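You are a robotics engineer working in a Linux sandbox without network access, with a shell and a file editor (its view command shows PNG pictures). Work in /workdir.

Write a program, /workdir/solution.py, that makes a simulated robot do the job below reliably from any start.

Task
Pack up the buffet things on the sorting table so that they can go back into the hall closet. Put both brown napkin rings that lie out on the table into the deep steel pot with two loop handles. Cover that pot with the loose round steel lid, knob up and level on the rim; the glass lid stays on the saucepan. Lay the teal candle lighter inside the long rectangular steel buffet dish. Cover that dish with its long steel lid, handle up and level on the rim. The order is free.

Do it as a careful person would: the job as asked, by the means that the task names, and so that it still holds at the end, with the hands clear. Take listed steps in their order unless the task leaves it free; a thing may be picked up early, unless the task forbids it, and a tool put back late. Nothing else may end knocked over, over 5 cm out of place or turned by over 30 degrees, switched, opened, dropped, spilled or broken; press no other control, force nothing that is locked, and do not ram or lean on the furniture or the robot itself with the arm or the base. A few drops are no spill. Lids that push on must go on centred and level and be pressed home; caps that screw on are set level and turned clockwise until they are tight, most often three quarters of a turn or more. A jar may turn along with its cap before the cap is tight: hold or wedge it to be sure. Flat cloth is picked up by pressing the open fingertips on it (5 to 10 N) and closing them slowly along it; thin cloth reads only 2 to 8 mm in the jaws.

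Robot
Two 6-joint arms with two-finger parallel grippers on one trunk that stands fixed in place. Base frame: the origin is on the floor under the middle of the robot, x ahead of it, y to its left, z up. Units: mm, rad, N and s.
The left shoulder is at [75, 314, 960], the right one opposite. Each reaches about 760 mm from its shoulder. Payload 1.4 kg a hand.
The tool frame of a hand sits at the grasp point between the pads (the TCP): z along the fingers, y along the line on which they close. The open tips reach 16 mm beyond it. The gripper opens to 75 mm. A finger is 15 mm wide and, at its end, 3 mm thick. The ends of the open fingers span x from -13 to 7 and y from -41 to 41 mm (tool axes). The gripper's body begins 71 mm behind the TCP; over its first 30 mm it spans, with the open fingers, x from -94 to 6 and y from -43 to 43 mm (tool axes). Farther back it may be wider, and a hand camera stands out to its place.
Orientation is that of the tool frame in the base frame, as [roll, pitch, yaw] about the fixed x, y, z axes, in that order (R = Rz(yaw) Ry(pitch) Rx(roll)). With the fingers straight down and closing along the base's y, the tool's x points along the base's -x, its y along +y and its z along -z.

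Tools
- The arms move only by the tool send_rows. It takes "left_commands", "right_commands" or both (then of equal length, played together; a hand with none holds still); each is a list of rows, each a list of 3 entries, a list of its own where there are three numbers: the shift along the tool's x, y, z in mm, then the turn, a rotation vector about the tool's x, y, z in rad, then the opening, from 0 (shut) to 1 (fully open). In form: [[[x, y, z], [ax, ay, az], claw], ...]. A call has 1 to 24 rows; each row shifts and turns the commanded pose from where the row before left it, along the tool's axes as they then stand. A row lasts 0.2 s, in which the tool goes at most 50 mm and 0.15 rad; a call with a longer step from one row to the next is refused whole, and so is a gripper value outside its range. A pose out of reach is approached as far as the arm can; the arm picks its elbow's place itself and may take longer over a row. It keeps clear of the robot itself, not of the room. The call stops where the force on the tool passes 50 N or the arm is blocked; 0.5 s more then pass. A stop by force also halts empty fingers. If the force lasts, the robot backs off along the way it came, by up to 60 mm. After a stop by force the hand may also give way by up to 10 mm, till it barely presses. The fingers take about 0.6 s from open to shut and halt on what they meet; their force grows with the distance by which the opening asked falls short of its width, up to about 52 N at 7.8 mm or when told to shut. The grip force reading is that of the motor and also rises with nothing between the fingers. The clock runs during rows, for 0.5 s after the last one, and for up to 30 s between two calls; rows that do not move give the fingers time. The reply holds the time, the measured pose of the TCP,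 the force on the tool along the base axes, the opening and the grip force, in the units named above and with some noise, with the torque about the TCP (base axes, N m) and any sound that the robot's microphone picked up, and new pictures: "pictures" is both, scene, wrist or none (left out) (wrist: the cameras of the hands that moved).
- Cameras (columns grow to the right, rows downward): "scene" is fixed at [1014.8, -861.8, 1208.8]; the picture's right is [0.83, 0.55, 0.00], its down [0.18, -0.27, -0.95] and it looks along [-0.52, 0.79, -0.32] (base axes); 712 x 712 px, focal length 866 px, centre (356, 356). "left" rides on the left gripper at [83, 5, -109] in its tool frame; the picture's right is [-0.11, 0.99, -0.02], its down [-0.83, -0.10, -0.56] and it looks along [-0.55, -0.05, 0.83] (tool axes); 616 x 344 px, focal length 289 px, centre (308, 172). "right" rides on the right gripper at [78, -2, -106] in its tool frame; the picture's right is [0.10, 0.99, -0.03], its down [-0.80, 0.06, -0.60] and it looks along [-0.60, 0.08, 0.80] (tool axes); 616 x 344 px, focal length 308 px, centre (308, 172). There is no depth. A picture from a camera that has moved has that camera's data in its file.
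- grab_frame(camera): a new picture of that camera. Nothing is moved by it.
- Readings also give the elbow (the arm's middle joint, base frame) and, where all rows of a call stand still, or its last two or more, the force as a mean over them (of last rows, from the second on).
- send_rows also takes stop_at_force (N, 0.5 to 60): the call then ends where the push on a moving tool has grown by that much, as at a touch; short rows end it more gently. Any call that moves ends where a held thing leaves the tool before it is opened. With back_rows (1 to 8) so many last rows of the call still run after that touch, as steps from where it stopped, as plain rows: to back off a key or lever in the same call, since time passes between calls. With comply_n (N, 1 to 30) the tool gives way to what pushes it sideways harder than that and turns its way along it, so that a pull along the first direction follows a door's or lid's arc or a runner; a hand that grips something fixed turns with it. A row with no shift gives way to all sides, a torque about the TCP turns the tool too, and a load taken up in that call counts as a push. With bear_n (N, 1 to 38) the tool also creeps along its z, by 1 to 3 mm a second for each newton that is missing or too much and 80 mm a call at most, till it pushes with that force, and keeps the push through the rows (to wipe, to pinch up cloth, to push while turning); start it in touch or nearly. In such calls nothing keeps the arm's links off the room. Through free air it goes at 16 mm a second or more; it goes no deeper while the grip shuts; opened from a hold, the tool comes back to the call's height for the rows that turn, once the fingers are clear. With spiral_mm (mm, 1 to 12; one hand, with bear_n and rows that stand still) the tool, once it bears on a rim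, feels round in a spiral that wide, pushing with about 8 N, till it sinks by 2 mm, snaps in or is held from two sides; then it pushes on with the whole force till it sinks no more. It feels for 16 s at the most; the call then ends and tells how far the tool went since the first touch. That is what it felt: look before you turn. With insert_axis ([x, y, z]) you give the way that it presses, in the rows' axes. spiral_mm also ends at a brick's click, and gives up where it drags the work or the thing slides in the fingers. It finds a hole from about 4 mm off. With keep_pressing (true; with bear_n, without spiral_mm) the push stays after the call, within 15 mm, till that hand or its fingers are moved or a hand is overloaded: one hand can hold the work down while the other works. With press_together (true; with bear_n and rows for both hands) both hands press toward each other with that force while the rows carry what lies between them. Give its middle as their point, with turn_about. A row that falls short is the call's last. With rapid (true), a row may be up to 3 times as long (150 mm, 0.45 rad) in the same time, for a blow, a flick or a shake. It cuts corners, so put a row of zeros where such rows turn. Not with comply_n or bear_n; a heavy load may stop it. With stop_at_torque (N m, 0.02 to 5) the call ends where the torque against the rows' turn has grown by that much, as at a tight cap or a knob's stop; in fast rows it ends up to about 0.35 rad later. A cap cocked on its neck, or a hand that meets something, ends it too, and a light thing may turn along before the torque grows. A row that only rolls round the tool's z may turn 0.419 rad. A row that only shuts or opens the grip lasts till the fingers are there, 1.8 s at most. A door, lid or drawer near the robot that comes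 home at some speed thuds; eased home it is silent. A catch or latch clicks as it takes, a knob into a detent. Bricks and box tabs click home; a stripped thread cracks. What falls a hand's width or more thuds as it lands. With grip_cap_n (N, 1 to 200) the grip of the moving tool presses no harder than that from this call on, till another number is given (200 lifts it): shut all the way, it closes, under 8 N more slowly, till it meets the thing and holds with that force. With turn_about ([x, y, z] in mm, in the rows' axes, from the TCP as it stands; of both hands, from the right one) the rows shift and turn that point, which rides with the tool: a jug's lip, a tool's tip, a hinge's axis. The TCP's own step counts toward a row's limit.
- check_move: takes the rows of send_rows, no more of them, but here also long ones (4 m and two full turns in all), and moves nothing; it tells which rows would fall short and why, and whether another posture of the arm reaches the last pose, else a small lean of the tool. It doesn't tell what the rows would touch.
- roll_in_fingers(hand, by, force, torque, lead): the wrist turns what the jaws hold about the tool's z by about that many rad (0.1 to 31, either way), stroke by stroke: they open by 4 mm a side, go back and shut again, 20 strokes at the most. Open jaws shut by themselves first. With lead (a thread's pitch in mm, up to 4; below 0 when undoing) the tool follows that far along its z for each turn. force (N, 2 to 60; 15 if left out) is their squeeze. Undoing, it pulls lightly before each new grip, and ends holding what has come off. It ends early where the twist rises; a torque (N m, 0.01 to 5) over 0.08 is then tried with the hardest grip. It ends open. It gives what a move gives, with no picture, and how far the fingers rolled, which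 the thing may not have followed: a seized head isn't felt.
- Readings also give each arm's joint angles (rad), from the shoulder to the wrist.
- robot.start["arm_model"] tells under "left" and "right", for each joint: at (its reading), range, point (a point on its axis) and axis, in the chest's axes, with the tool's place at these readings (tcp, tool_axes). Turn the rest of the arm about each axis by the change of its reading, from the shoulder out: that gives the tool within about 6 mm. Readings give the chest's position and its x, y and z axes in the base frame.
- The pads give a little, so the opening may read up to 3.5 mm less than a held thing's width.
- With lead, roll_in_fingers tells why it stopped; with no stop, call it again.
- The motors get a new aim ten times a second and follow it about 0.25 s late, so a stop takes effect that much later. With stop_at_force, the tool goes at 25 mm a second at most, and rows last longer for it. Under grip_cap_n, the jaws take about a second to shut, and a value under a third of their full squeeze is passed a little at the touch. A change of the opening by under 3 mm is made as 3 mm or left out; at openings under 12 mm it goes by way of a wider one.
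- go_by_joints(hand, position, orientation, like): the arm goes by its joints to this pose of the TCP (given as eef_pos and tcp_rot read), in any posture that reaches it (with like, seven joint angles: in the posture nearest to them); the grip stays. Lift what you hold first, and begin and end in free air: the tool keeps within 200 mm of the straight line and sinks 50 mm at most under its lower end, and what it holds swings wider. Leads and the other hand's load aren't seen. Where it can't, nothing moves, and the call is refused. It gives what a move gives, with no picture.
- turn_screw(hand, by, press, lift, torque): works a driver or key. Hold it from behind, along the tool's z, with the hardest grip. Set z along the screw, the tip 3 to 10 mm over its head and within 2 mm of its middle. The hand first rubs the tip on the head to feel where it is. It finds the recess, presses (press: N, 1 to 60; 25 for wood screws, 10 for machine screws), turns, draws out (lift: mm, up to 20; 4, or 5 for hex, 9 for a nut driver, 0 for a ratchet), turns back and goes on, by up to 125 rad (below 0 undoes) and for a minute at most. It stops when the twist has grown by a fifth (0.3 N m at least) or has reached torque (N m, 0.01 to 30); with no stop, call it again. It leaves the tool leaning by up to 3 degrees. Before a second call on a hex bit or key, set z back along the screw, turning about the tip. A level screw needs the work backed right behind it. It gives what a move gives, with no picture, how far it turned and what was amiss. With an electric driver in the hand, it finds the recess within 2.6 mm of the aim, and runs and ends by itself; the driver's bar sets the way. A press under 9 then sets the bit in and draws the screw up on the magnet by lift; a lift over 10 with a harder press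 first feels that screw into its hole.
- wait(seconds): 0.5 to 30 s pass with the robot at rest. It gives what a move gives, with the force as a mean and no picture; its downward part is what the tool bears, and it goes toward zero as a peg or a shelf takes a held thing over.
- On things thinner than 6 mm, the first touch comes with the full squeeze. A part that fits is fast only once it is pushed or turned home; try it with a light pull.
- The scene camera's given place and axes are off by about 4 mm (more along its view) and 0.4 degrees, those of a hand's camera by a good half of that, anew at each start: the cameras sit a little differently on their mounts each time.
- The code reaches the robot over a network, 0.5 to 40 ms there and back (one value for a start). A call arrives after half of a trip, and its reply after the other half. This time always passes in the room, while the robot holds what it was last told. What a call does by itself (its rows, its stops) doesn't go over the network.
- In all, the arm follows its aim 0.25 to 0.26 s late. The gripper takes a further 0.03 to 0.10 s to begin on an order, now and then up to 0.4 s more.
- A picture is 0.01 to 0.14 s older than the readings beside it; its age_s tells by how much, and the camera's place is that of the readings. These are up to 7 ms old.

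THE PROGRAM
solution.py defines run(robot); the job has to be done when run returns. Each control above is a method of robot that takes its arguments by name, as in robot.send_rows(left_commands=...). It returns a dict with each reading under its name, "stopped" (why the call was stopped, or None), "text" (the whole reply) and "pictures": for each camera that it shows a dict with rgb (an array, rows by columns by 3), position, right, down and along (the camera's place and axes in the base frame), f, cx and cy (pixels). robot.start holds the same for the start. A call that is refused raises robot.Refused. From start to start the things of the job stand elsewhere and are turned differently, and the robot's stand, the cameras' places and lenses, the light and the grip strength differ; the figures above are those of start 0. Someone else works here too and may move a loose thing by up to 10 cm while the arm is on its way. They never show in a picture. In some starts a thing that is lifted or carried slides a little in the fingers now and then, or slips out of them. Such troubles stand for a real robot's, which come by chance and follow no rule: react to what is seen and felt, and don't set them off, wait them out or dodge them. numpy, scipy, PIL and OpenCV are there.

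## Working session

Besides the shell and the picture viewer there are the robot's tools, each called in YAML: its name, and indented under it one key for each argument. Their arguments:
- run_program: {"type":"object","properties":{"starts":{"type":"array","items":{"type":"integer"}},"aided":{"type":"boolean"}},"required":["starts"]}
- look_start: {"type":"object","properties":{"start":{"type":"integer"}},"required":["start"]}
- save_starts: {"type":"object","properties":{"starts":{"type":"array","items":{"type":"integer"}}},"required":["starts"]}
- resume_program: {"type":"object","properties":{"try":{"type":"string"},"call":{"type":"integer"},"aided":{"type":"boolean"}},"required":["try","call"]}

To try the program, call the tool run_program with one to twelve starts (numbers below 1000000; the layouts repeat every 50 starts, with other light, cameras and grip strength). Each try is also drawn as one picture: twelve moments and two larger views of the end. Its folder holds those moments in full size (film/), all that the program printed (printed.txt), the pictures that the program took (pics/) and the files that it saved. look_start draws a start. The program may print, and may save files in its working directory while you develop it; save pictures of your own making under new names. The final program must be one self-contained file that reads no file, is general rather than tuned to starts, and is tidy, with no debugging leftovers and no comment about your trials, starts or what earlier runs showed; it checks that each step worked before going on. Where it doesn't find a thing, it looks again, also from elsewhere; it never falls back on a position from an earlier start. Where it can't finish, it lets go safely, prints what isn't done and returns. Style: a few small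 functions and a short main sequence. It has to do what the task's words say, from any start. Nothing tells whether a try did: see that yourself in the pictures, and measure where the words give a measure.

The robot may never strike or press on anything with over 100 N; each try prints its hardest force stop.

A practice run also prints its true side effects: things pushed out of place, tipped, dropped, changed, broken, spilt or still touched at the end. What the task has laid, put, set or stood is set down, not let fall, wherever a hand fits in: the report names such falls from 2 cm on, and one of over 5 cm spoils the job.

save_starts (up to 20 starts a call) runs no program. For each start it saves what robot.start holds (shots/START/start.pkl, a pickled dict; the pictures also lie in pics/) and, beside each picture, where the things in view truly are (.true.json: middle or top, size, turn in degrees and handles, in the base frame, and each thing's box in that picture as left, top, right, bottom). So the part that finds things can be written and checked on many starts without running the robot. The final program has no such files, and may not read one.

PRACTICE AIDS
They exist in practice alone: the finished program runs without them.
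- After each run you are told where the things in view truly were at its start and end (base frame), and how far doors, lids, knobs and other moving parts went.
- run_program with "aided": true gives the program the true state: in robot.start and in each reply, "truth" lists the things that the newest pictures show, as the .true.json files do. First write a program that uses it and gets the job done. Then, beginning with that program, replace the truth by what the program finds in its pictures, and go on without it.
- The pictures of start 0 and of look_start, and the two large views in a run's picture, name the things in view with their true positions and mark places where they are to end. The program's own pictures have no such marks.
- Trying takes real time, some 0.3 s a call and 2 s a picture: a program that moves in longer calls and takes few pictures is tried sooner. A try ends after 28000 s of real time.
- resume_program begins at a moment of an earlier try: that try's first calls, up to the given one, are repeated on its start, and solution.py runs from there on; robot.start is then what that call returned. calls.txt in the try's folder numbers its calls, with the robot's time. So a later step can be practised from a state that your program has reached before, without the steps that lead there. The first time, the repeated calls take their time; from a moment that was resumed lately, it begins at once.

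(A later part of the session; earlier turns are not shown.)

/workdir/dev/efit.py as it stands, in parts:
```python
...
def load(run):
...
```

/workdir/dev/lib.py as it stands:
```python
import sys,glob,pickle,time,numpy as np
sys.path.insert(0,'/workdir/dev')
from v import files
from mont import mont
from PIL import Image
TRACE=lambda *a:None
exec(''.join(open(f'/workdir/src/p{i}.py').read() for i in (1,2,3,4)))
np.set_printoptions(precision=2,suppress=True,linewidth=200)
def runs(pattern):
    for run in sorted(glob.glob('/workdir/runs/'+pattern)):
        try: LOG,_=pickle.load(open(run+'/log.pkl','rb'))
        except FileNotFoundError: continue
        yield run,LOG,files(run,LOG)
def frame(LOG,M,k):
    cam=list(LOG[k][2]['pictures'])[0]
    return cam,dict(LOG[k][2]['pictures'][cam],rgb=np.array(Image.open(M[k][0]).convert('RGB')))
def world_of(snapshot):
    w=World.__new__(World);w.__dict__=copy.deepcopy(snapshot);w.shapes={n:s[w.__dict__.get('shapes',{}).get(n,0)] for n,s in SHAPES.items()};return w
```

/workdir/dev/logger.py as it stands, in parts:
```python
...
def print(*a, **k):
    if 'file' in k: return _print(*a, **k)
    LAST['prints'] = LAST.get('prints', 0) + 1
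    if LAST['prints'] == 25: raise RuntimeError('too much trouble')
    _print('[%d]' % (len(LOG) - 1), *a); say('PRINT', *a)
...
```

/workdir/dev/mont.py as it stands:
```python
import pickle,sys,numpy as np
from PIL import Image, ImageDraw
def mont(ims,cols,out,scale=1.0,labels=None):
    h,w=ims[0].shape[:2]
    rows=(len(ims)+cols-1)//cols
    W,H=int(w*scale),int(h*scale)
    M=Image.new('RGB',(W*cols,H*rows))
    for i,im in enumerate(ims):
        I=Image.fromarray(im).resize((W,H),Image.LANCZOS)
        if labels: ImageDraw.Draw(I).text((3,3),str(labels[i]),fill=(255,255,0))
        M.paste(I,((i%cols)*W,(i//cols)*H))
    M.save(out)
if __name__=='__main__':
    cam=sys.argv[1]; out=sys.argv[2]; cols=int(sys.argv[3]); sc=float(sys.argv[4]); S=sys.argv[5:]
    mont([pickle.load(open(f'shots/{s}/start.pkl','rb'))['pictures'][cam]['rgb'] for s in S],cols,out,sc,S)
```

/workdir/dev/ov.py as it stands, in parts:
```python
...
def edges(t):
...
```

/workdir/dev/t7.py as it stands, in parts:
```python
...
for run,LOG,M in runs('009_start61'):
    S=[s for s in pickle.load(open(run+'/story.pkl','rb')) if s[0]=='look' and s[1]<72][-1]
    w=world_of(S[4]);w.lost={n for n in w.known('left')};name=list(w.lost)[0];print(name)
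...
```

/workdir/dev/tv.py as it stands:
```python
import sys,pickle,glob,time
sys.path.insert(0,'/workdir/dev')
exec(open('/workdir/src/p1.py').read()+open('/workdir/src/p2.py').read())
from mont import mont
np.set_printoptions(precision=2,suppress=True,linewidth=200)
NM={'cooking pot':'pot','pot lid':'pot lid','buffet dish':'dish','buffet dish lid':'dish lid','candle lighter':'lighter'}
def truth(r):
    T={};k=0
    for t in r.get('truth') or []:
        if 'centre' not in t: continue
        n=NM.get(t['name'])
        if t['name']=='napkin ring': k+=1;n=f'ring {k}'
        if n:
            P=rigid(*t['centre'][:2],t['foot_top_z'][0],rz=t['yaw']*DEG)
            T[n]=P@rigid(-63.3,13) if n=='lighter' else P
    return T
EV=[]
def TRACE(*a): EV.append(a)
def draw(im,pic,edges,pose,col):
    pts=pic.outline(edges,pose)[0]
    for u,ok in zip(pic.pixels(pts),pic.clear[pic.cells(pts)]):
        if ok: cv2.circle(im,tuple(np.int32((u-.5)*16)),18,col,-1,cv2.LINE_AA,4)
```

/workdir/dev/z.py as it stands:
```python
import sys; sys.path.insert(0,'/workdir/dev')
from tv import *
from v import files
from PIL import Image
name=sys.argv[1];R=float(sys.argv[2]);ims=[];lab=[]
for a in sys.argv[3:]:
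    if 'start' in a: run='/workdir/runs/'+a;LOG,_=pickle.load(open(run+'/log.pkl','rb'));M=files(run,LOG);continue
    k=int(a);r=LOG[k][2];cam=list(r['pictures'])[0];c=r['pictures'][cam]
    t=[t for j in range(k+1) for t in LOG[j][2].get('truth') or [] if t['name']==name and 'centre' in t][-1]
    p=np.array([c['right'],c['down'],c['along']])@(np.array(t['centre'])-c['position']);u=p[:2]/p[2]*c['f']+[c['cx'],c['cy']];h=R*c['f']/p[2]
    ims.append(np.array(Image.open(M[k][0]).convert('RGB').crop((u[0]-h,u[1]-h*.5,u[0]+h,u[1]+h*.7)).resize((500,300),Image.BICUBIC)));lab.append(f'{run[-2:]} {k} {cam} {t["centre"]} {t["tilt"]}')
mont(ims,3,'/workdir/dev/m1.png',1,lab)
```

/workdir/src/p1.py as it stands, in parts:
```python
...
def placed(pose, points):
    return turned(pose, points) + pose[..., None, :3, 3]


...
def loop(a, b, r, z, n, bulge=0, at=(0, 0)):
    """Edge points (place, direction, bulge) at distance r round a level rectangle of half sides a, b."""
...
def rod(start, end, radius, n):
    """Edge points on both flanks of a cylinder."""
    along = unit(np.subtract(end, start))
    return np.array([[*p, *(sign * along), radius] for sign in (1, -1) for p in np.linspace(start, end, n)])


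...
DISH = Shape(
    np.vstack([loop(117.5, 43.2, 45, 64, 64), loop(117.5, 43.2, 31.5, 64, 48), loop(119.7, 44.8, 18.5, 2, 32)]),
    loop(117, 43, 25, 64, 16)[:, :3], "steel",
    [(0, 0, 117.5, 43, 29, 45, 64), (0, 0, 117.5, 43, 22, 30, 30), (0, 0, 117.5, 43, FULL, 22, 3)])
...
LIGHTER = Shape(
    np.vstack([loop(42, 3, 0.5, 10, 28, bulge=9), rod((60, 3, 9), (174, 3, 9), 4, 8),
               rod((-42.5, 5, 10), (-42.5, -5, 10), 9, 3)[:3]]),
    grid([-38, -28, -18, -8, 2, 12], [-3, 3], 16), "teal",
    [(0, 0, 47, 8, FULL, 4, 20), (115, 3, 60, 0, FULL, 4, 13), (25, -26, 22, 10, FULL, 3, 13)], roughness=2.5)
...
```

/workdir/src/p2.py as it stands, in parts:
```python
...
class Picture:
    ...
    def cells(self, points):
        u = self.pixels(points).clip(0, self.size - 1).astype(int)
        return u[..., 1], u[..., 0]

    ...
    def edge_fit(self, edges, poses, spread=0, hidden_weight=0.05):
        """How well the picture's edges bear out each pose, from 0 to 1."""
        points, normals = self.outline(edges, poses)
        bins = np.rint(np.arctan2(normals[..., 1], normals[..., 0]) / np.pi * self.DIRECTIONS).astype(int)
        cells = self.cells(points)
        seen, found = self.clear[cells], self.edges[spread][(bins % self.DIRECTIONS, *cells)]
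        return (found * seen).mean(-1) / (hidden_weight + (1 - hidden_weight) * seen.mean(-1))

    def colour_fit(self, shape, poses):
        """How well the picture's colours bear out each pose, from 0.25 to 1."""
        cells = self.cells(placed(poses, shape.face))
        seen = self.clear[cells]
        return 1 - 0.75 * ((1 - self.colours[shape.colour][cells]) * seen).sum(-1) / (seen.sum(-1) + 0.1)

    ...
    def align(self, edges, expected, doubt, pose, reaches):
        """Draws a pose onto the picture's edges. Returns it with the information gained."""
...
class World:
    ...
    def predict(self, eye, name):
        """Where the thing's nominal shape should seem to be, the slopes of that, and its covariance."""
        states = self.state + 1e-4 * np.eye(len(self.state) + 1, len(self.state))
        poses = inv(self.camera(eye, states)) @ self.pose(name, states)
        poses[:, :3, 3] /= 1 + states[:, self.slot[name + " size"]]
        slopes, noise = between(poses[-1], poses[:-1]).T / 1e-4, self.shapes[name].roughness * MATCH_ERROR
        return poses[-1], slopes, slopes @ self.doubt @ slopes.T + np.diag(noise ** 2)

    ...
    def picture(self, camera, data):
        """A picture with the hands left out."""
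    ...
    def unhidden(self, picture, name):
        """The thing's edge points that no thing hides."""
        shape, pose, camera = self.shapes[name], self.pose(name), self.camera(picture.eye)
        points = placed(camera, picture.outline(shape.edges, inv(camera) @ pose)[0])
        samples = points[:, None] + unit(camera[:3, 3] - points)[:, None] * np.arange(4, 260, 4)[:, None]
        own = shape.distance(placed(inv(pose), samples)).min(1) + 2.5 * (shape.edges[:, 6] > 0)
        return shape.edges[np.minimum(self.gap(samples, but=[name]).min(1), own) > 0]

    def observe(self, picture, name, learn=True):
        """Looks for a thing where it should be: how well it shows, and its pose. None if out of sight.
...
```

run_program:
  starts: [55,57,61,63,64,66]
  aided: true

```text
start 55: the program ran to its end; ended at 517 s after 339 calls; force stops 0; side effects: none; picture: runs/010_start55/film.png
truly, at the start (base frame, mm): napkin ring middle [568.0, 336.0, 814.0], turned -74.0 degrees; napkin ring middle [699.0, 249.0, 814.0], turned 36.0 degrees; pot lid middle [564.0, 491.0, 826.0], turned 91.0 degrees; cooking pot middle [515.0, 176.0, 861.0], turned 64.0 degrees; candle lighter middle [570.0, -264.0, 810.0], turned -5.0 degrees; buffet dish lid middle [592.0, -401.0, 838.0], turned -174.0 degrees; buffet dish middle [593.0, -92.0, 832.0], turned -1.0 degrees; lighter trigger middle [533.0, -269.0, 810.0], slid to -0.0 (shut 0.0, open 8.0); lighter safety catch middle [539.0, -248.0, 822.0], slid to 0.0 (shut 0.0, open 8.0); medicine bottle middle [514.0, -601.0, 868.0], turned 165.0 degrees; forty-five watt bulb middle [843.0, -191.0, 826.0], turned 178.0 degrees
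truly, at the end (base frame, mm): pot lid middle [524.0, 181.0, 947.0], turned 85.0 degrees; cooking pot middle [524.0, 183.0, 861.0], turned 64.0 degrees; buffet dish lid middle [591.0, -93.0, 903.0], turned 179.0 degrees; buffet dish middle [593.0, -92.0, 832.0], turned -1.0 degrees; lid middle [514.0, -601.0, 929.0], turned 165.0 degrees; medicine bottle middle [514.0, -601.0, 868.0], turned 165.0 degrees
truly, parts that move: lighter trigger slides from 0 (shut) to 8 (open) mm: -0 at the start, -0 to -0 on the way, -0 at the end; lighter safety catch slides from 0 (shut) to 8 (open) mm: 0 at the start, 0 to 0 on the way, 0 at the end; battery tester button slides from 0 (shut) to 8 (open) mm: -0 at the start, -0 to -0 on the way, -0 at the end; meter pointer turns from 0 (shut) to 70 (open) degrees: 0 at the start, 0 to 0 on the way, 0 at the end; flashlight switch slides from 0 (shut) to 12 (open) mm: 0 at the start, 0 to 0 on the way, 0 at the end
[339] All packed.
[339] cpu 101 mem 472

start 57: the program ran to its end; ended at 676 s after 392 calls; force stops 0; side effects: none; picture: runs/010_start57/film.png
truly, at the start (base frame, mm): napkin ring middle [439.0, 209.0, 810.0], turned -26.0 degrees; napkin ring middle [497.0, 280.0, 810.0], turned -31.0 degrees; pot lid middle [553.0, 478.0, 822.0], turned -147.0 degrees; cooking pot middle [531.0, 96.0, 857.0], turned 1.0 degrees; candle lighter middle [483.0, -236.0, 806.0], turned 2.0 degrees; buffet dish lid middle [513.0, -389.0, 834.0], turned 15.0 degrees; buffet dish middle [539.0, -105.0, 828.0], turned 0.0 degrees; lighter trigger middle [446.0, -245.0, 805.0], slid to -0.0 (shut 0.0, open 8.0); box of gauze pads middle [557.0, -578.0, 848.0], turned -61.0 degrees; battery middle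 [717.0, 273.0, 807.0], turned -90.0 degrees; battery middle [717.0, 246.0, 807.0], turned -90.0 degrees; small tray middle [717.0, 231.0, 802.0], turned -90.0 degrees; battery middle [717.0, 219.0, 807.0], turned -90.0 degrees; battery middle [717.0, 191.0, 807.0], turned -90.0 degrees; battery tester middle [702.0, 90.0, 840.0], turned -91.0 degrees; battery tester button middle [699.0, 58.0, 891.0], slid to -0.0 (shut 0.0, open 8.0)
truly, at the end (base frame, mm): pot lid middle [534.0, 96.0, 943.0], turned 171.0 degrees; cooking pot middle [533.0, 97.0, 857.0], turned 0.0 degrees; candle lighter middle [483.0, -236.0, 806.0], turned 2.0 degrees; buffet dish lid middle [538.0, -106.0, 899.0], turned 0.0 degrees; buffet dish middle [539.0, -105.0, 828.0], turned 0.0 degrees; lighter safety catch middle [450.0, -224.0, 818.0], slid to 0.0 (shut 0.0, open 8.0); lighter trigger middle [446.0, -245.0, 805.0], slid to -0.0 (shut 0.0, open 8.0); box of gauze pads middle [557.0, -578.0, 848.0], turned -61.0 degrees
truly, parts that move: lighter trigger slides from 0 (shut) to 8 (open) mm: -0 at the start, -0 to -0 on the way, -0 at the end; battery tester button slides from 0 (shut) to 8 (open) mm: -0 at the start, -0 to -0 on the way, -0 at the end; meter pointer turns from 0 (shut) to 70 (open) degrees: 0 at the start, 0 to 0 on the way, 0 at the end; flashlight switch slides from 0 (shut) to 12 (open) mm: 0 at the start, 0 to 0 on the way, 0 at the end; lighter safety catch slides from 0 (shut) to 8 (open) mm: 0 at the start, 0 to 0 on the way, 0 at the end; kitchen scale tare button slides from 0 (shut) to 2 (open) mm: -0 at the start, -0 to -0 on the way, -0 at the end; hundred watt bulb carton lid turns from 0 (shut) to 160 (open) degrees: 0.8 at the start, 0.8 to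 0.8 on the way, 0.8 at the end
[60] ring 1: the ring 1 has moved
[161] lighter: the lighter is not where it was
[179] lighter: the lighter is not where it was
[198] lighter: the dish has moved
[216] lighter: the lighter is not where it was
[234] lighter: the lighter is not where it was
[253] lighter: the lighter is not where it was
[271] lighter: the lighter is not where it was
[290] lighter: the lighter is not where it was
[392] Not done: lighter
[392] cpu 147 mem 444

start 61: the program ran to its end; ended at 589 s after 325 calls; force stops 0; side effects: none; picture: runs/010_start61/film.png
truly, at the start (base frame, mm): napkin ring middle [463.0, 180.0, 807.0], turned -77.0 degrees; napkin ring middle [541.0, 290.0, 807.0], turned 170.0 degrees; pot lid middle [531.0, 441.0, 819.0], turned -17.0 degrees; cooking pot middle [529.0, 59.0, 854.0], turned 4.0 degrees; candle lighter middle [560.0, -270.0, 803.0], turned -8.0 degrees; buffet dish lid middle [503.0, -411.0, 831.0], turned -2.0 degrees; buffet dish middle [552.0, -128.0, 825.0], turned -3.0 degrees; lighter trigger middle [523.0, -273.0, 802.0], slid to -0.0 (shut 0.0, open 8.0); lighter safety catch middle [529.0, -252.0, 815.0], slid to 0.0 (shut 0.0, open 8.0); box of gauze pads middle [467.0, -619.0, 845.0], turned -166.0 degrees; battery middle [753.0, 243.0, 803.0], turned -93.0 degrees; battery middle [752.0, 213.0, 803.0], turned -93.0 degrees; small tray middle [751.0, 196.0, 798.0], turned -93.0 degrees; battery middle [750.0, 183.0, 803.0], turned -93.0 degrees; body lotion pump bottle middle [776.0, -351.0, 881.0], turned 142.0 degrees; battery middle [748.0, 153.0, 803.0], turned -93.0 degrees
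truly, at the end (base frame, mm): pot lid middle [529.0, 59.0, 941.0], turned -27.0 degrees; cooking pot middle [529.0, 59.0, 854.0], turned 4.0 degrees; buffet dish lid middle [549.0, -129.0, 896.0], turned -3.0 degrees; buffet dish middle [552.0, -128.0, 825.0], turned -3.0 degrees; box of gauze pads middle [467.0, -619.0, 845.0], turned -166.0 degrees
truly, parts that move: lighter trigger slides from 0 (shut) to 8 (open) mm: -0 at the start, -0 to -0 on the way, -0 at the end; lighter safety catch slides from 0 (shut) to 8 (open) mm: 0 at the start, 0 to 0 on the way, 0 at the end; body lotion pump bottle pump slides from 0 (shut) to 13 (open) mm: -0 at the start, -0 to -0 on the way, -0 at the end; battery tester button slides from 0 (shut) to 8 (open) mm: -0 at the start, -0 to -0 on the way, -0 at the end; spray bottle trigger turns from 0 (shut) to 20 (open) degrees: -0 at the start, -0 to -0 on the way, -0 at the end; kitchen scale tare button slides from 0 (shut) to 2 (open) mm: -0 at the start, -0 to -0 on the way, -0 at the end; flashlight switch slides from 0 (shut) to 12 (open) mm: 0 at the start, 0 to 0 on the way, 0 at the end; meter pointer turns from 0 (shut) to 70 (open) degrees: 0 at the start, 0 to 0 on the way, 0 at the end
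[325] All packed.
[325] cpu 117 mem 492

start 63: the program ran to its end; ended at 482 s after 269 calls; force stops 0; side effects: none; picture: runs/010_start63/film.png
truly, at the start (base frame, mm): napkin ring middle [446.0, 237.0, 813.0], turned -93.0 degrees; napkin ring middle [541.0, 230.0, 813.0], turned -124.0 degrees; pot lid middle [506.0, 498.0, 824.0], turned 88.0 degrees; cooking pot middle [505.0, 111.0, 859.0], turned 11.0 degrees; candle lighter middle [517.0, -235.0, 808.0], turned 1.0 degrees; buffet dish lid middle [541.0, -375.0, 836.0], turned 5.0 degrees; buffet dish middle [537.0, -87.0, 831.0], turned -2.0 degrees; lighter trigger middle [481.0, -244.0, 808.0], slid to -0.0 (shut 0.0, open 8.0); battery middle [701.0, 230.0, 809.0], turned -102.0 degrees; battery middle [707.0, 258.0, 809.0], turned -102.0 degrees; battery middle [695.0, 202.0, 809.0], turned -102.0 degrees; small tray middle [703.0, 243.0, 804.0], turned -102.0 degrees; battery middle [712.0, 287.0, 809.0], turned -102.0 degrees; medicine bottle middle [810.0, -255.0, 866.0], turned -91.0 degrees; battery tester middle [745.0, 86.0, 842.0], turned -104.0 degrees; napkin middle [807.0, 443.0, 799.0], its own corners [[684.0, 568.0, 799.0], [680.0, 329.0, 799.0], [922.0, 323.0, 799.0], [926.0, 561.0, 799.0]], 100% lying open
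truly, at the end (base frame, mm): pot lid middle [505.0, 110.0, 946.0], turned 20.0 degrees; cooking pot middle [505.0, 111.0, 859.0], turned 11.0 degrees; buffet dish lid middle [537.0, -87.0, 901.0], turned -2.0 degrees; buffet dish middle [537.0, -87.0, 831.0], turned -2.0 degrees; tube bulb middle [484.0, -581.0, 865.0], turned 99.0 degrees
truly, parts that move: lighter trigger slides from 0 (shut) to 8 (open) mm: -0 at the start, -0 to -0 on the way, -0 at the end; battery tester button slides from 0 (shut) to 8 (open) mm: -0 at the start, -0 to -0 on the way, -0 at the end; lighter safety catch slides from 0 (shut) to 8 (open) mm: 0 at the start, 0 to 0 on the way, 0 at the end; flashlight switch slides from 0 (shut) to 12 (open) mm: 0 at the start, 0 to 0 on the way, 0 at the end
[269] All packed.
[269] cpu 108 mem 490

start 64: the program ran to its end; ended at 441 s after 261 calls; force stops 0; side effects: none; picture: runs/010_start64/film.png
truly, at the start (base frame, mm): napkin ring middle [495.0, 202.0, 821.0], turned -105.0 degrees; napkin ring middle [578.0, 202.0, 821.0], turned 77.0 degrees; pot lid middle [581.0, 374.0, 832.0], turned 157.0 degrees; cooking pot middle [547.0, 75.0, 867.0], turned -2.0 degrees; candle lighter middle [539.0, -286.0, 816.0], turned 3.0 degrees; buffet dish lid middle [474.0, -514.0, 845.0], turned -107.0 degrees; buffet dish middle [551.0, -125.0, 839.0], turned -6.0 degrees; lighter safety catch middle [505.0, -275.0, 829.0], slid to 0.0 (shut 0.0, open 8.0); lighter trigger middle [502.0, -296.0, 816.0], slid to -0.0 (shut 0.0, open 8.0); battery middle [690.0, 221.0, 817.0], turned -65.0 degrees; battery middle [702.0, 195.0, 817.0], turned -65.0 degrees; tube bulb middle [737.0, -322.0, 877.0], turned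 -143.0 degrees; small tray middle [709.0, 180.0, 812.0], turned -65.0 degrees; battery middle [714.0, 168.0, 817.0], turned -65.0 degrees; body lotion pump bottle middle [739.0, -437.0, 895.0], turned 26.0 degrees; battery middle [727.0, 142.0, 817.0], turned -65.0 degrees
truly, at the end (base frame, mm): pot lid middle [547.0, 75.0, 953.0], turned 156.0 degrees; cooking pot middle [547.0, 75.0, 867.0], turned -2.0 degrees; buffet dish lid middle [550.0, -128.0, 910.0], turned -6.0 degrees; buffet dish middle [551.0, -125.0, 839.0], turned -6.0 degrees
truly, parts that move: lighter safety catch slides from 0 (shut) to 8 (open) mm: 0 at the start, 0 to 0 on the way, 0 at the end; lighter trigger slides from 0 (shut) to 8 (open) mm: -0 at the start, -0 to -0 on the way, -0 at the end; kitchen scale tare button slides from 0 (shut) to 2 (open) mm: -0 at the start, -0 to -0 on the way, -0 at the end; body lotion pump bottle pump slides from 0 (shut) to 13 (open) mm: -0 at the start, -0 to -0 on the way, -0 at the end; battery tester button slides from 0 (shut) to 8 (open) mm: -0 at the start, -0 to -0 on the way, -0 at the end; meter pointer turns from 0 (shut) to 70 (open) degrees: 0 at the start, 0 to 0 on the way, 0 at the end; flashlight switch slides from 0 (shut) to 12 (open) mm: 0 at the start, 0 to 0 on the way, 0 at the end
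[261] All packed.
[261] cpu 94 mem 466

start 66: the program ran to its end; ended at 727 s after 444 calls; force stops 0; side effects: none; picture: runs/010_start66/film.png
truly, at the start (base frame, mm): napkin ring middle [428.0, 218.0, 818.0], turned -105.0 degrees; napkin ring middle [538.0, 250.0, 818.0], turned 79.0 degrees; pot lid middle [486.0, 413.0, 831.0], turned -80.0 degrees; cooking pot middle [484.0, 96.0, 866.0], turned -19.0 degrees; candle lighter middle [464.0, -247.0, 815.0], turned -170.0 degrees; buffet dish top [508.0, -106.0, 808.0], turned -4.0 degrees; buffet dish lid middle [460.0, -399.0, 844.0], turned 8.0 degrees; buffet dish middle [508.0, -106.0, 838.0], turned -4.0 degrees; lighter safety catch middle [499.0, -254.0, 828.0], slid to 0.0 (shut 0.0, open 8.0); lighter trigger middle [499.0, -233.0, 815.0], slid to -0.0 (shut 0.0, open 8.0); battery middle [637.0, 155.0, 816.0], turned -142.0 degrees; battery middle [659.0, 173.0, 816.0], turned -142.0 degrees; small tray middle [670.0, 181.0, 811.0], turned -142.0 degrees; body lotion pump bottle middle [448.0, -601.0, 894.0], turned 40.0 degrees; battery middle [682.0, 190.0, 816.0], turned -142.0 degrees; battery middle [704.0, 208.0, 816.0], turned -142.0 degrees
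truly, at the end (base frame, mm): pot lid middle [484.0, 96.0, 953.0], turned -166.0 degrees; cooking pot middle [484.0, 97.0, 866.0], turned -19.0 degrees; candle lighter middle [464.0, -247.0, 815.0], turned -170.0 degrees; buffet dish lid middle [508.0, -107.0, 909.0], turned -4.0 degrees; buffet dish middle [508.0, -106.0, 838.0], turned -4.0 degrees; lighter safety catch middle [499.0, -254.0, 828.0], slid to 0.0 (shut 0.0, open 8.0); lighter trigger middle [499.0, -233.0, 815.0], slid to -0.0 (shut 0.0, open 8.0); body lotion pump bottle pump middle [441.0, -607.0, 1004.0], slid to -0.0 (shut 0.0, open 13.0); body lotion pump bottle middle [448.0, -601.0, 894.0], turned 40.0 degrees
truly, parts that move: lighter safety catch slides from 0 (shut) to 8 (open) mm: 0 at the start, 0 to 0 on the way, 0 at the end; lighter trigger slides from 0 (shut) to 8 (open) mm: -0 at the start, -0 to -0 on the way, -0 at the end; body lotion pump bottle pump slides from 0 (shut) to 13 (open) mm: -0 at the start, -0 to -0 on the way, -0 at the end; battery tester button slides from 0 (shut) to 8 (open) mm: -0 at the start, -0 to -0 on the way, -0 at the end; meter pointer turns from 0 (shut) to 70 (open) degrees: 0 at the start, 0 to 0 on the way, 0 at the end; flashlight switch slides from 0 (shut) to 12 (open) mm: 0 at the start, 0 to 0 on the way, 0 at the end; twenty-five watt bulb carton lid turns from 0 (shut) to 160 (open) degrees: 0.8 at the start, 0.8 to 0.8 on the way, 0.8 at the end; kitchen scale tare button slides from 0 (shut) to 2 (open) mm: -0 at the start, -0 to -0 on the way, -0 at the end
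[146] lighter: the lighter is not where it was
[169] lighter: the lighter is not where it was
[191] lighter: the lighter is not where it was
[213] lighter: the lighter is not where it was
[235] lighter: the lighter is not where it was
[257] lighter: the lighter is not where it was
[279] lighter: the lighter is not where it was
[302] lighter: the lighter is not where it was
[444] Not done: lighter
[444] cpu 149 mem 488
```

```bash
cd /workdir && grep -n "lighter" runs/010_start57/trace.txt | cut -d: -f2- | sed -n 1,32p | cut -c1-200; echo; grep -n "lighter" runs/010_start66/trace.txt | cut -d: -f2- | sed -n 1,24p | cut -c1-200
```

```text
[30 60s] find lighter right 0.66 [ 448.06 -222.98  796.04] False False
[34 68s] better right lighter 0.71 0.71 False
[34 68s]    measure lighter {'right': 0.72, 'scene': 0.1} [1.16, 1.16, 1.11, 1.11] [0.9, 13.7]
[34 68s] LOOK lighter True  true-est [-17.3  -6.4  -1. ] yaw -1.4 tilt 0/0.0
[41 83s]    chk right lighter like 0.75 surprise 4.3
[41 83s]    chk scene lighter like 0.19 surprise 5.8
[44 87s]    chk right lighter like 0.74 surprise 0.7
[150 274s]    chk right lighter like 0.69 surprise 0.3
[153 278s]    measure lighter {'right': 0.55} [0.54, 0.54, 0.49, 0.49] [1.5]
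[153 278s] LOOK lighter True  true-est [ 7.1  2.5 -2.5] yaw -0.0 tilt 0/0.0
[153 278s] placed lighter [-117.9 -117.7   -0.1] tilt 0.1 yaw 2.0
[153 278s] transfer lighter 34.2
[158 286s]    measure lighter {'right': 0.82} [0.81] [0.2]
[158 286s] LOOK lighter True  true-est [ 7.9  2.5 -2.7] yaw -0.0 tilt 0/0.0
[161 292s]    measure lighter {'right': 0.38} [0.44, 0.44, 0.39, 0.39] [4.7]
[161 292s] LOOK lighter False  true-est [ 7.9  2.5 -2.7] yaw -0.0 tilt 0/0.0
[161 292s] PRINT lighter: the lighter is not where it was
[171 310s]    measure lighter {'right': 0.83} [0.82] [0.6]
[171 310s] LOOK lighter True  true-est [ 7.2  3.8 -2.7] yaw 0.3 tilt 0/0.0
[171 310s] placed lighter [-117.8 -119.    -0.1] tilt 0.1 yaw 1.7
[171 310s] transfer lighter 31.9
[176 318s]    measure lighter {'right': 0.53, 'left': 0.54} [1.06, 0.51, 1.06, 0.39, 0.48, 0.5] [9.7, 0.1]
[176 318s] LOOK lighter True  true-est [10.9  1.7 -3.3] yaw 0.4 tilt 0/0.0
[179 324s]    measure lighter {'right': 0.35} [0.44, 0.44, 0.39, 0.39] [1.8]
[179 324s] LOOK lighter False  true-est [10.9  1.7 -3.3] yaw 0.4 tilt 0/0.0
[179 324s] PRINT lighter: the lighter is not where it was
[186 338s]    chk right lighter like 0.79 surprise 0.4
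[190 346s]    measure lighter {'right': 0.82} [0.81] [0.2]
[190 346s] LOOK lighter True  true-est [10.9  2.1 -3.2] yaw 0.3 tilt 0/0.0
[190 346s] placed lighter [-120.9 -118.4   -0.1] tilt 0.1 yaw 1.7
[190 346s] transfer lighter 29.6
[195 354s]    measure lighter {'left': 0.49, 'right': 0.54} [1.0, 1.02, 1.01, 0.88, 0.92, 0.89] [0.0, 5.8]

[35 70s] find lighter right 0.66 [ 531.08 -244.77  803.68] False False
[38 74s] better right lighter 0.71 0.72 False
[38 74s]    measure lighter {'right': 0.71} [0.7] [0.3]
[38 74s] LOOK lighter True  true-est [-3.  -1.6  1.3] yaw -0.7 tilt 0/0.0
[43 80s]    chk right lighter like 0.78 surprise 1.2
[134 237s]    measure lighter {'right': 0.87} [0.86] [1.2]
[134 237s] LOOK lighter True  true-est [ 2.3  2.3 -1.7] yaw -0.3 tilt 0/0.0
[134 237s] placed lighter [-25.4 142.9   0.2] tilt 0.0 yaw 14.6
[134 237s] transfer lighter 8.7
[139 245s]    measure lighter {'right': 0.74, 'left': 0.41} [1.17, 1.17, 1.18, 1.12, 1.1, 1.13] [0.5, 5.9]
[139 245s] LOOK lighter True  true-est [ 2.   2.4 -1.6] yaw -0.4 tilt 0/0.0
[142 251s]    measure lighter {'right': 0.55} [0.54, 0.53, 0.48, 0.45] [0.7]
[142 251s] LOOK lighter True  true-est [ 2.6  3.1 -1.7] yaw -0.7 tilt 0/0.0
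[146 255s]    measure lighter {'right': 0.36} [0.44, 0.44, 0.39, 0.39] [3.9]
[146 255s] LOOK lighter False  true-est [ 2.6  3.1 -1.7] yaw -0.7 tilt 0/0.0
[146 255s] PRINT lighter: the lighter is not where it was
[157 277s]    measure lighter {'right': 0.83} [0.82] [0.6]
[157 277s] LOOK lighter True  true-est [ 4.   3.4 -1.5] yaw -0.5 tilt 0/0.0
[157 277s] placed lighter [-23.9 143.5   0.2] tilt 0.0 yaw 14.7
[157 277s] transfer lighter 8.6
[162 284s]    measure lighter {'right': 0.76, 'left': 0.41} [1.2, 1.2, 1.2, 1.11, 1.12, 1.12] [0.3, 5.5]
[162 284s] LOOK lighter True  true-est [ 4.9  3.6 -1.6] yaw -0.6 tilt 0/0.0
[165 290s]    measure lighter {'right': 0.53} [0.52, 0.5, 0.45, 0.42] [0.4]
[165 290s] LOOK lighter True  true-est [ 4.7  3.9 -1.5] yaw -0.8 tilt 0/0.0
```

```bash
cd /workdir && python dev/v.py 010_start57 152 156 160 170 174 178 010_start66 137 141 145
```

```text
(no output)
```

View /workdir/dev/m1.png

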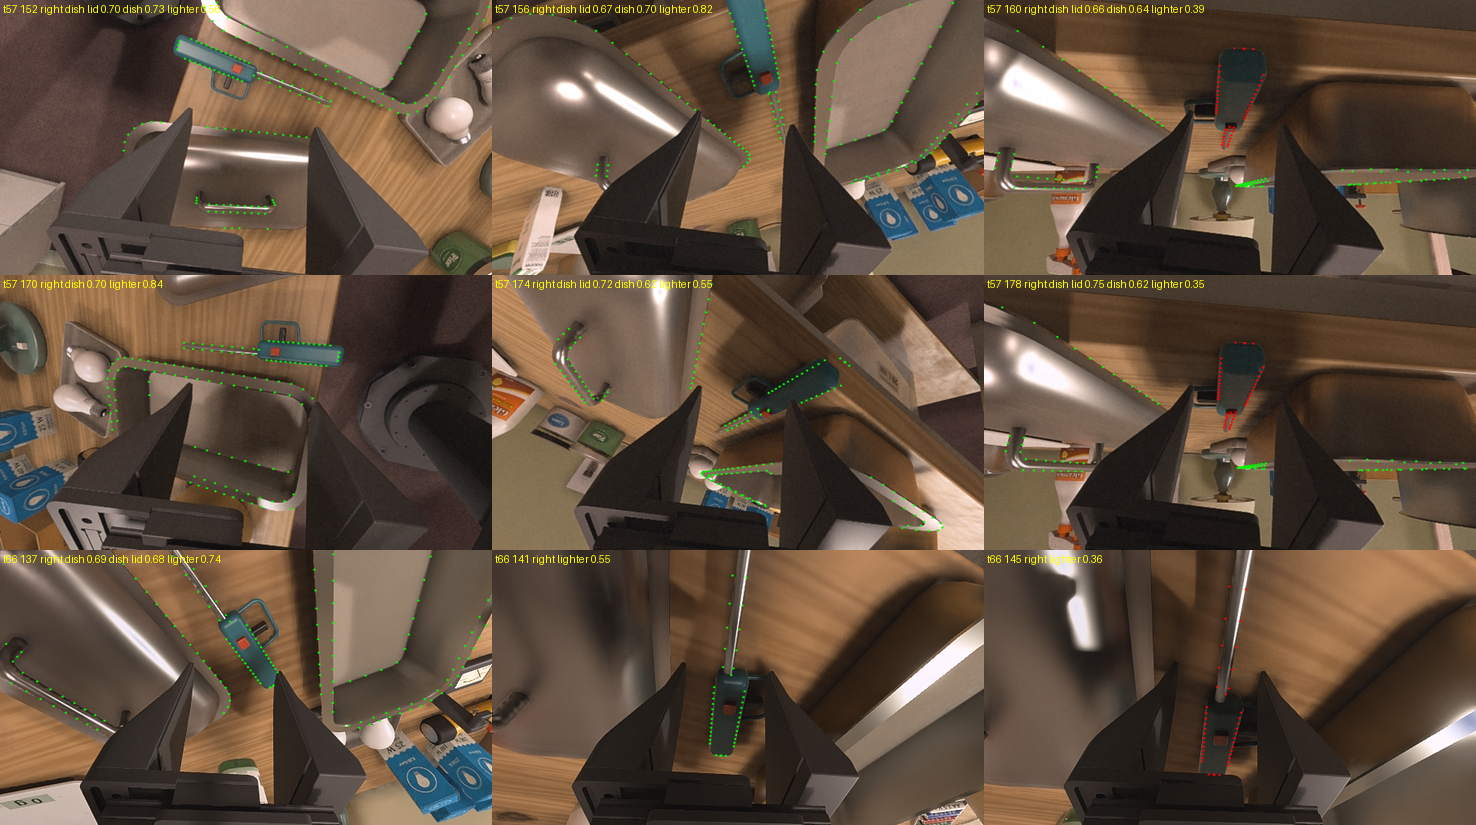

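```bash
cd /workdir && python dev/z.py "candle lighter" 130 010_start57 152 170 156 174 010_start66 137 133 141 145 156
```

```text
(no output)
```

View /workdir/dev/m1.png

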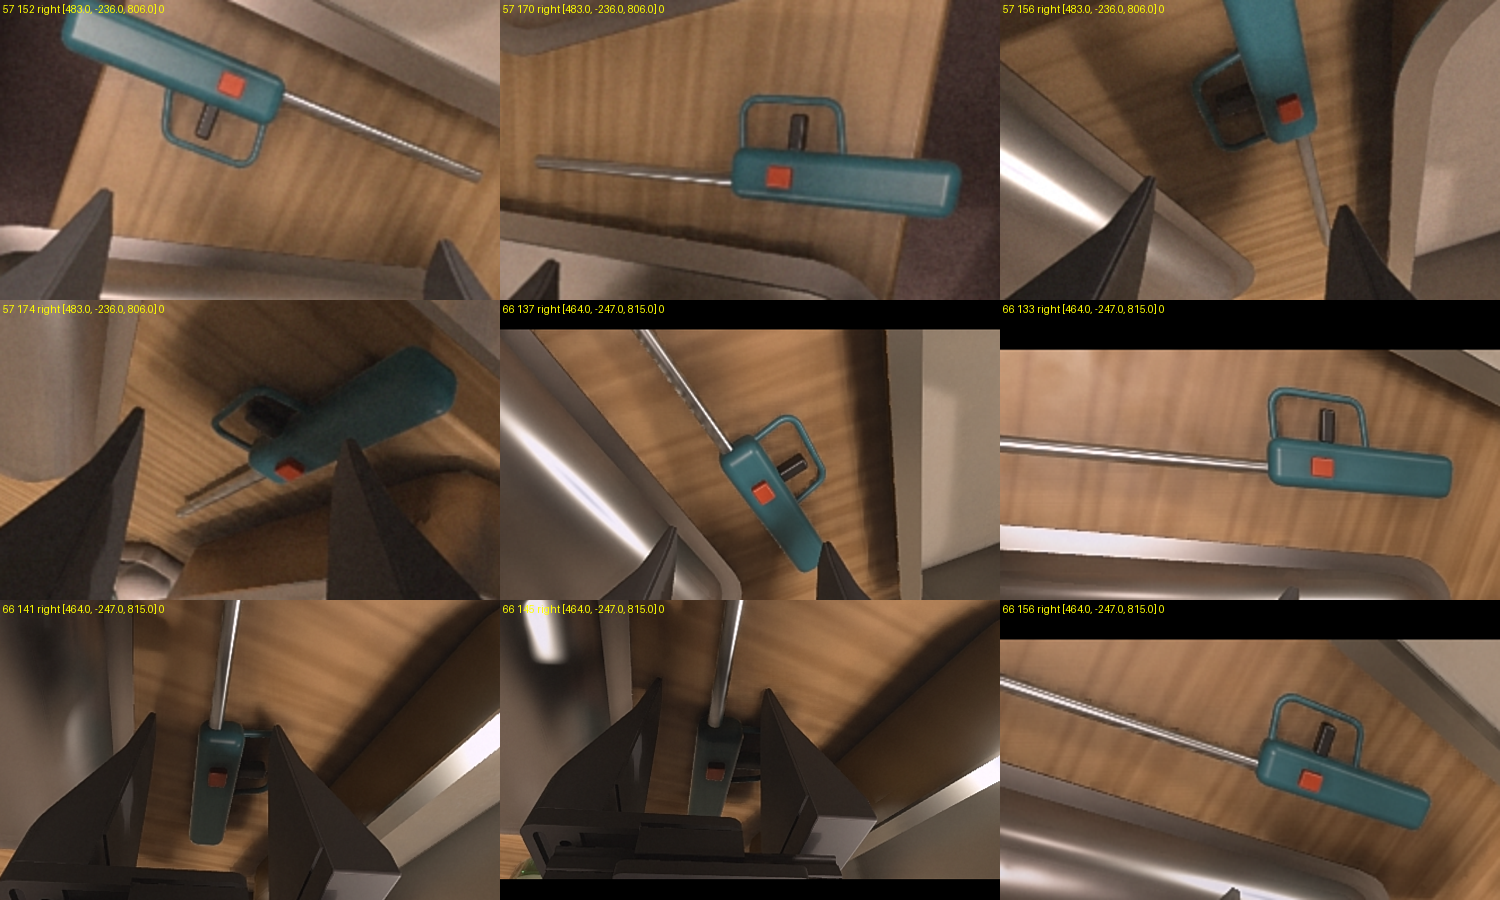

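```bash
cd /workdir/dev && cat > t8.py <<'E'
from lib import *
C=[]
for run,LOG,M in runs('0[01][09]_start*'):
    S=[s for s in pickle.load(open(run+'/story.pkl','rb')) if s[0]=='look' and 'lighter' in s[3]][:8]
    for _,k,cams,needed,snap in S:
        w=world_of(snap);P=w.picture(*frame(LOG,M,k));f,pose=w.observe(P,'lighter',learn=False)
        if f is None: continue
        ex,_,d=w.predict(P.eye,'lighter');Q=P.half if ex[2,3]<200 else P
        Q.edges=(Q.edges[0].astype(np.float16),);Q.half=None;col=Q.colour_fit(LIGHTER,pose);Q.colours=None
        C.append((run[-11:],k,w,Q,pose,d,f,col))
print(len(C));print(*['%s/%d %.2f %.2f%s;'%(c[0][-2:],c[1],c[6],c[7],c[2].things['lighter'][0][0]) for c in C if c[6]<.55])
def model(p):
    a,b,bul,z,by,bz,br=p
    return np.vstack([loop(a,b,.5,z,28,bulge=bul),rod((60,by,bz),(174,by,bz),br,8),rod((-a-.5,5,z),(-a-.5,-5,z),bul,3)[:3]])
def score(p):
    LIGHTER.edges=model(p);F=[]
    for _,_,w,Q,pose,d,_,_ in C:
        e=w.unhidden(Q,'lighter');q,_=Q.align(e,pose,d,pose,(4,3,2,2));F.append(Q.edge_fit(e,q))
    return np.array(F,float)
p=np.array([42,3,9,10,3,9,4.]);best=score(p);print(best.mean(),np.sort(best)[:8])
for step in(1,.5):
  for it in range(2):
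    for i in range(7):
        for s in(1,-1):
            q=p.copy();q[i]+=s*step
            if i==2: q[:2]-=s*step
            if q[1]<0: continue
            f=score(q)
            if f.mean()>best.mean(): p,best=q,f;break
    print(p,best.mean(),np.sort(best)[:8])
E
OMP_NUM_THREADS=1 python t8.py
```

```text
71
54/29 -0.10 0.26t; 57/29 -0.01 0.26t; 59/25 0.23 0.26t; 61/29 0.03 0.26t; 55/150 0.49 0.77r; 57/160 0.38 0.34t; 57/174 0.46 0.44t; 57/178 0.35 0.32t; 61/42 0.11 0.26t; 61/46 0.53 1.00t; 61/55 0.16 0.26t; 61/68 0.11 0.26t; 61/72 0.03 0.26t; 61/76 0.08 0.26t; 66/145 0.35 0.26t; 66/164 0.51 0.35t;
0.7109052246925172 [0.33 0.4  0.45 0.46 0.47 0.48 0.49 0.5 ]
[41.  3.  9. 10.  3.  8.  3.] 0.7209366665457105 [0.33 0.4  0.41 0.42 0.43 0.45 0.47 0.47]
[41.  3.  9.  9.  4.  8.  3.] 0.724443001816654 [0.3  0.41 0.41 0.42 0.46 0.49 0.51 0.52]
[41.   3.5  8.5  9.   4.   8.   3.5] 0.7323217679817303 [0.36 0.44 0.44 0.45 0.46 0.48 0.5  0.5 ]
[41.   3.5  8.5  9.   3.5  8.5  3.5] 0.734536280694358 [0.35 0.43 0.44 0.44 0.45 0.48 0.51 0.53]
```

```bash
cd /workdir/dev && cat > t9.py <<'E'
from lib import *
for run,LOG,M in runs('0[01][09]_start*'):
    S=[s for s in pickle.load(open(run+'/story.pkl','rb')) if s[0]=='look' and 'lighter' in s[3]]
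    out=[]
    for _,k,cams,needed,snap in S[-7:]:
        w=world_of(snap);P=w.picture(*frame(LOG,M,k));f,pose=w.observe(P,'lighter',learn=False)
        if f is None: continue
        log=np.log(P.rgb+4);tint=np.dstack([log.mean(2),log[...,0]-log[...,2],log[...,0]-log[...,1]])
        warm=tint[(tint[...,1]>0.2)&(tint[...,1]<1.3)];wm=warm[:,0]+np.log(warm[:,1]);wood=np.median(warm[wm>=np.quantile(wm,.6)],0)
        v=np.median(tint[P.cells(placed(pose,LIGHTER.face))],0)-wood
        o=''
        if 'dish' in w.things:
            c=P.cells(placed(w.predict(P.eye,'dish')[0],DISH.face));s=P.clear[c]>0
            if s.sum()>3: o='(%.2f %.2f)'%tuple((np.quantile(tint[c][s],.2,axis=0)-wood)[1:])
        out.append('%d %s%s'%(k,v,o))
    print(run[-2:],'wood',wood,*out)
E
OMP_NUM_THREADS=1 python t9.py; grep "find\|PRINT" ../runs/010_start61/trace.txt
```

```text
54 wood [4.24 0.6  0.24] 141 [-0.42 -0.42 -0.28](-0.41 -0.15) 145 [-0.85  0.01  0.03] 149 [-0.95 -0.77 -0.49] 153 [-0.42 -1.25 -0.95](-0.44 -0.17) 170 [ 0.13 -1.14 -0.79](-0.37 -0.08)
57 wood [4.67 0.59 0.25] 28 [ 0.09 -0.7  -0.45] 29 [-0.2  -0.26 -0.11]
59 wood [4.83 0.38 0.13] 140 [-0.55 -0.91 -0.64](-0.34 -0.13) 144 [-0.6  -0.85 -0.57](-0.33 -0.13) 148 [-0.79 -0.63 -0.37] 152 [-0.71 -0.8  -0.49](-0.34 -0.13) 156 [-0.81 -0.83 -0.51](-0.37 -0.15) 169 [-0.48 -0.78 -0.6 ](-0.16 -0.05)
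61 wood [4.64 0.4  0.21] 287 [-0.43 -0.7  -0.61](-0.13 -0.07) 291 [-0.17 -0.69 -0.61](-0.11 -0.05) 295 [-0.11 -0.73 -0.64](-0.15 -0.08) 299 [-0.08 -0.71 -0.62](-0.09 -0.04) 316 [-0.27 -0.59 -0.5 ](-0.09 -0.02)
55 wood [4.68 0.37 0.2 ] 131 [-1.01 -0.57 -0.46](-0.12 -0.07) 135 [-0.81 -0.75 -0.55](-0.57 -0.28) 139 [-0.54 -0.89 -0.65] 145 [-0.62 -0.71 -0.5 ] 150 [-0.72 -0.9  -0.64] 154 [-1.24 -0.7  -0.46](-0.33 -0.20) 167 [-0.1  -0.88 -0.7 ](-0.11 -0.08)
57 wood [4.61 0.59 0.28] 252 [-0.51 -0.39 -0.21](-0.27 -0.10) 262 [-0.12 -0.89 -0.55](-0.30 -0.12) 266 [-0.89 -0.64 -0.42](-0.20 -0.07) 270 [-0.52 -0.4  -0.22](-0.24 -0.10) 281 [-0.2  -0.95 -0.58](-0.34 -0.14) 285 [-0.89 -0.57 -0.39](-0.16 -0.06) 289 [-0.54 -0.39 -0.21](-0.28 -0.11)
61 wood [4.83 0.39 0.22] 187 [-0.52 -0.61 -0.53](-0.09 -0.04) 191 [-0.22 -0.89 -0.68](-0.31 -0.13) 195 [-0.26 -0.79 -0.63](-0.23 -0.10) 202 [-0.13 -0.89 -0.7 ] 223 [-1.13 -0.43 -0.39](-0.08 -0.04)
63 wood [4.7  0.52 0.28] 136 [-0.17 -0.74 -0.52](-0.23 -0.12) 140 [-0.77 -0.64 -0.48](-0.15 -0.09) 144 [-0.24 -0.89 -0.65] 148 [-0.37 -0.92 -0.66] 152 [-0.46 -0.84 -0.59](-0.32 -0.15) 156 [-0.69 -0.97 -0.66](-0.33 -0.16) 169 [-0.29 -0.85 -0.62](-0.25 -0.14)
64 wood [4.72 0.42 0.18] 127 [-0.28 -0.94 -0.62](-0.33 -0.14) 131 [-0.53 -0.94 -0.64](-0.31 -0.13) 135 [-0.35 -1.02 -0.7 ] 139 [-0.54 -0.85 -0.55] 143 [-0.59 -0.89 -0.58] 147 [-0.76 -0.88 -0.58](-0.36 -0.16) 160 [-0.53 -0.85 -0.64](-0.21 -0.12)
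66 wood [4.62 0.69 0.32] 270 [-0.89 -0.72 -0.43](-0.37 -0.16) 274 [-0.71 -0.65 -0.38] 278 [-0.63 -0.56 -0.31] 289 [-0.46 -1.04 -0.68](-0.35 -0.17) 293 [-0.86 -0.72 -0.43](-0.41 -0.18) 297 [-0.71 -0.64 -0.38] 301 [-0.62 -0.56 -0.31]
[3 5s] find pot lid scene 0.77 [534.05 444.81 800.  ] False False
[6 14s] find pot scene 0.57 [527.92  61.2  792.95] False False
[9 17s] find ring 1 scene 0.66 [540.75 290.52 794.53] False False
[15 26s] find ring 2 scene 0.64 [540.08 289.88 794.32] False False
[29 59s] find dish right 0.63 [ 571.16 -118.52  794.44] False False
[36 73s] find dish lid right 0.54 [ 502.66 -409.74  792.33] False False
[40 80s] find lighter right 0.49 [ 732.88 -469.97  792.21] False False
[43 86s] find lighter left 0.41 [687.1  260.31 792.21] False False
[53 106s] find lighter left 0.62 [410.65 127.18 792.21] False False
[66 136s] find lighter right 0.5 [ 593.71 -672.82  792.21] False False
[69 140s] find lighter left 0.45 [705.58 441.6  792.21] False False
[73 148s] find lighter right 0.44 [ 741.8  -225.8   792.21] False False
[95 203s] find lighter right 0.4 [ 497.12 -253.34  792.21] False False
[325 589s] PRINT All packed.
[325 589s] PRINT cpu 117 mem 492
```

```bash
cd /workdir && grep "measure\|better" runs/010_start61/trace.txt | head -16 | cut -c1-150; awk '$4=="grab_frame"{printf "%s ", $1}' runs/010_start61/calls.txt | cut -c1-200; python dev/v.py 010_start61 11 14 17 20 22 24 29 34 36
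```

```text
[6 14s]    measure pot lid {'left': 0.76, 'scene': 0.86} [1.61] [0.4, 0.8]
[9 17s] better left pot 0.56 0.57 False
[9 17s] better scene pot 0.54 0.55 False
[9 17s]    measure pot {'left': 0.55, 'scene': 0.63} [1.16, 1.15, 1.11, 1.13] [0.8, 0.7]
[12 21s] better left ring 1 0.62 0.63 False
[12 21s] better scene ring 1 0.56 0.62 True
[12 21s]    measure ring 1 {'scene': 0.62, 'left': 0.76} [1.24, 1.36, 1.23, 1.31] [0.1, 0.4]
[15 26s]    measure ring 1 {'left': 0.7, 'scene': 0.67} [1.35] [0.5, 0.1]
[18 30s]    measure ring 2 {'left': 0.68, 'scene': 0.71} [1.39] [0.0, 0.3]
[32 65s] better scene dish 0.61 0.62 False
[32 65s]    measure dish {'right': 0.64, 'scene': 0.71} [1.34] [2.9, 0.7]
[40 80s] better right dish lid 0.36 0.36 False
[40 80s]    measure dish lid {'right': 0.71, 'scene': 0.69} [1.4] [1.1, 1.2]
[43 86s]    measure lighter {'right': 0.1, 'scene': 0.08} [0.89, 0.89, 0.84, 0.84] [2.5, 0.1]
[47 93s]    measure lighter {'left': 0.18, 'scene': 0.19} [0.89, 0.89, 0.84, 0.84] [2.4, 8.5]
[56 109s]    measure lighter {'left': 0.16, 'scene': 0.13} [0.89, 0.89, 0.84, 0.84] [0.3, 1.8]
3 5 6 8 9 11 12 14 15 17 18 21 24 26 29 31 32 34 36 39 40 42 43 46 47 48 50 53 55 56 58 61 63 66 68 69 72 73 76 77 78 81 83 86 89 92 95 97 98 101 102 105 106 109 110 111 113 114 117 118 121 122 123 12
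```

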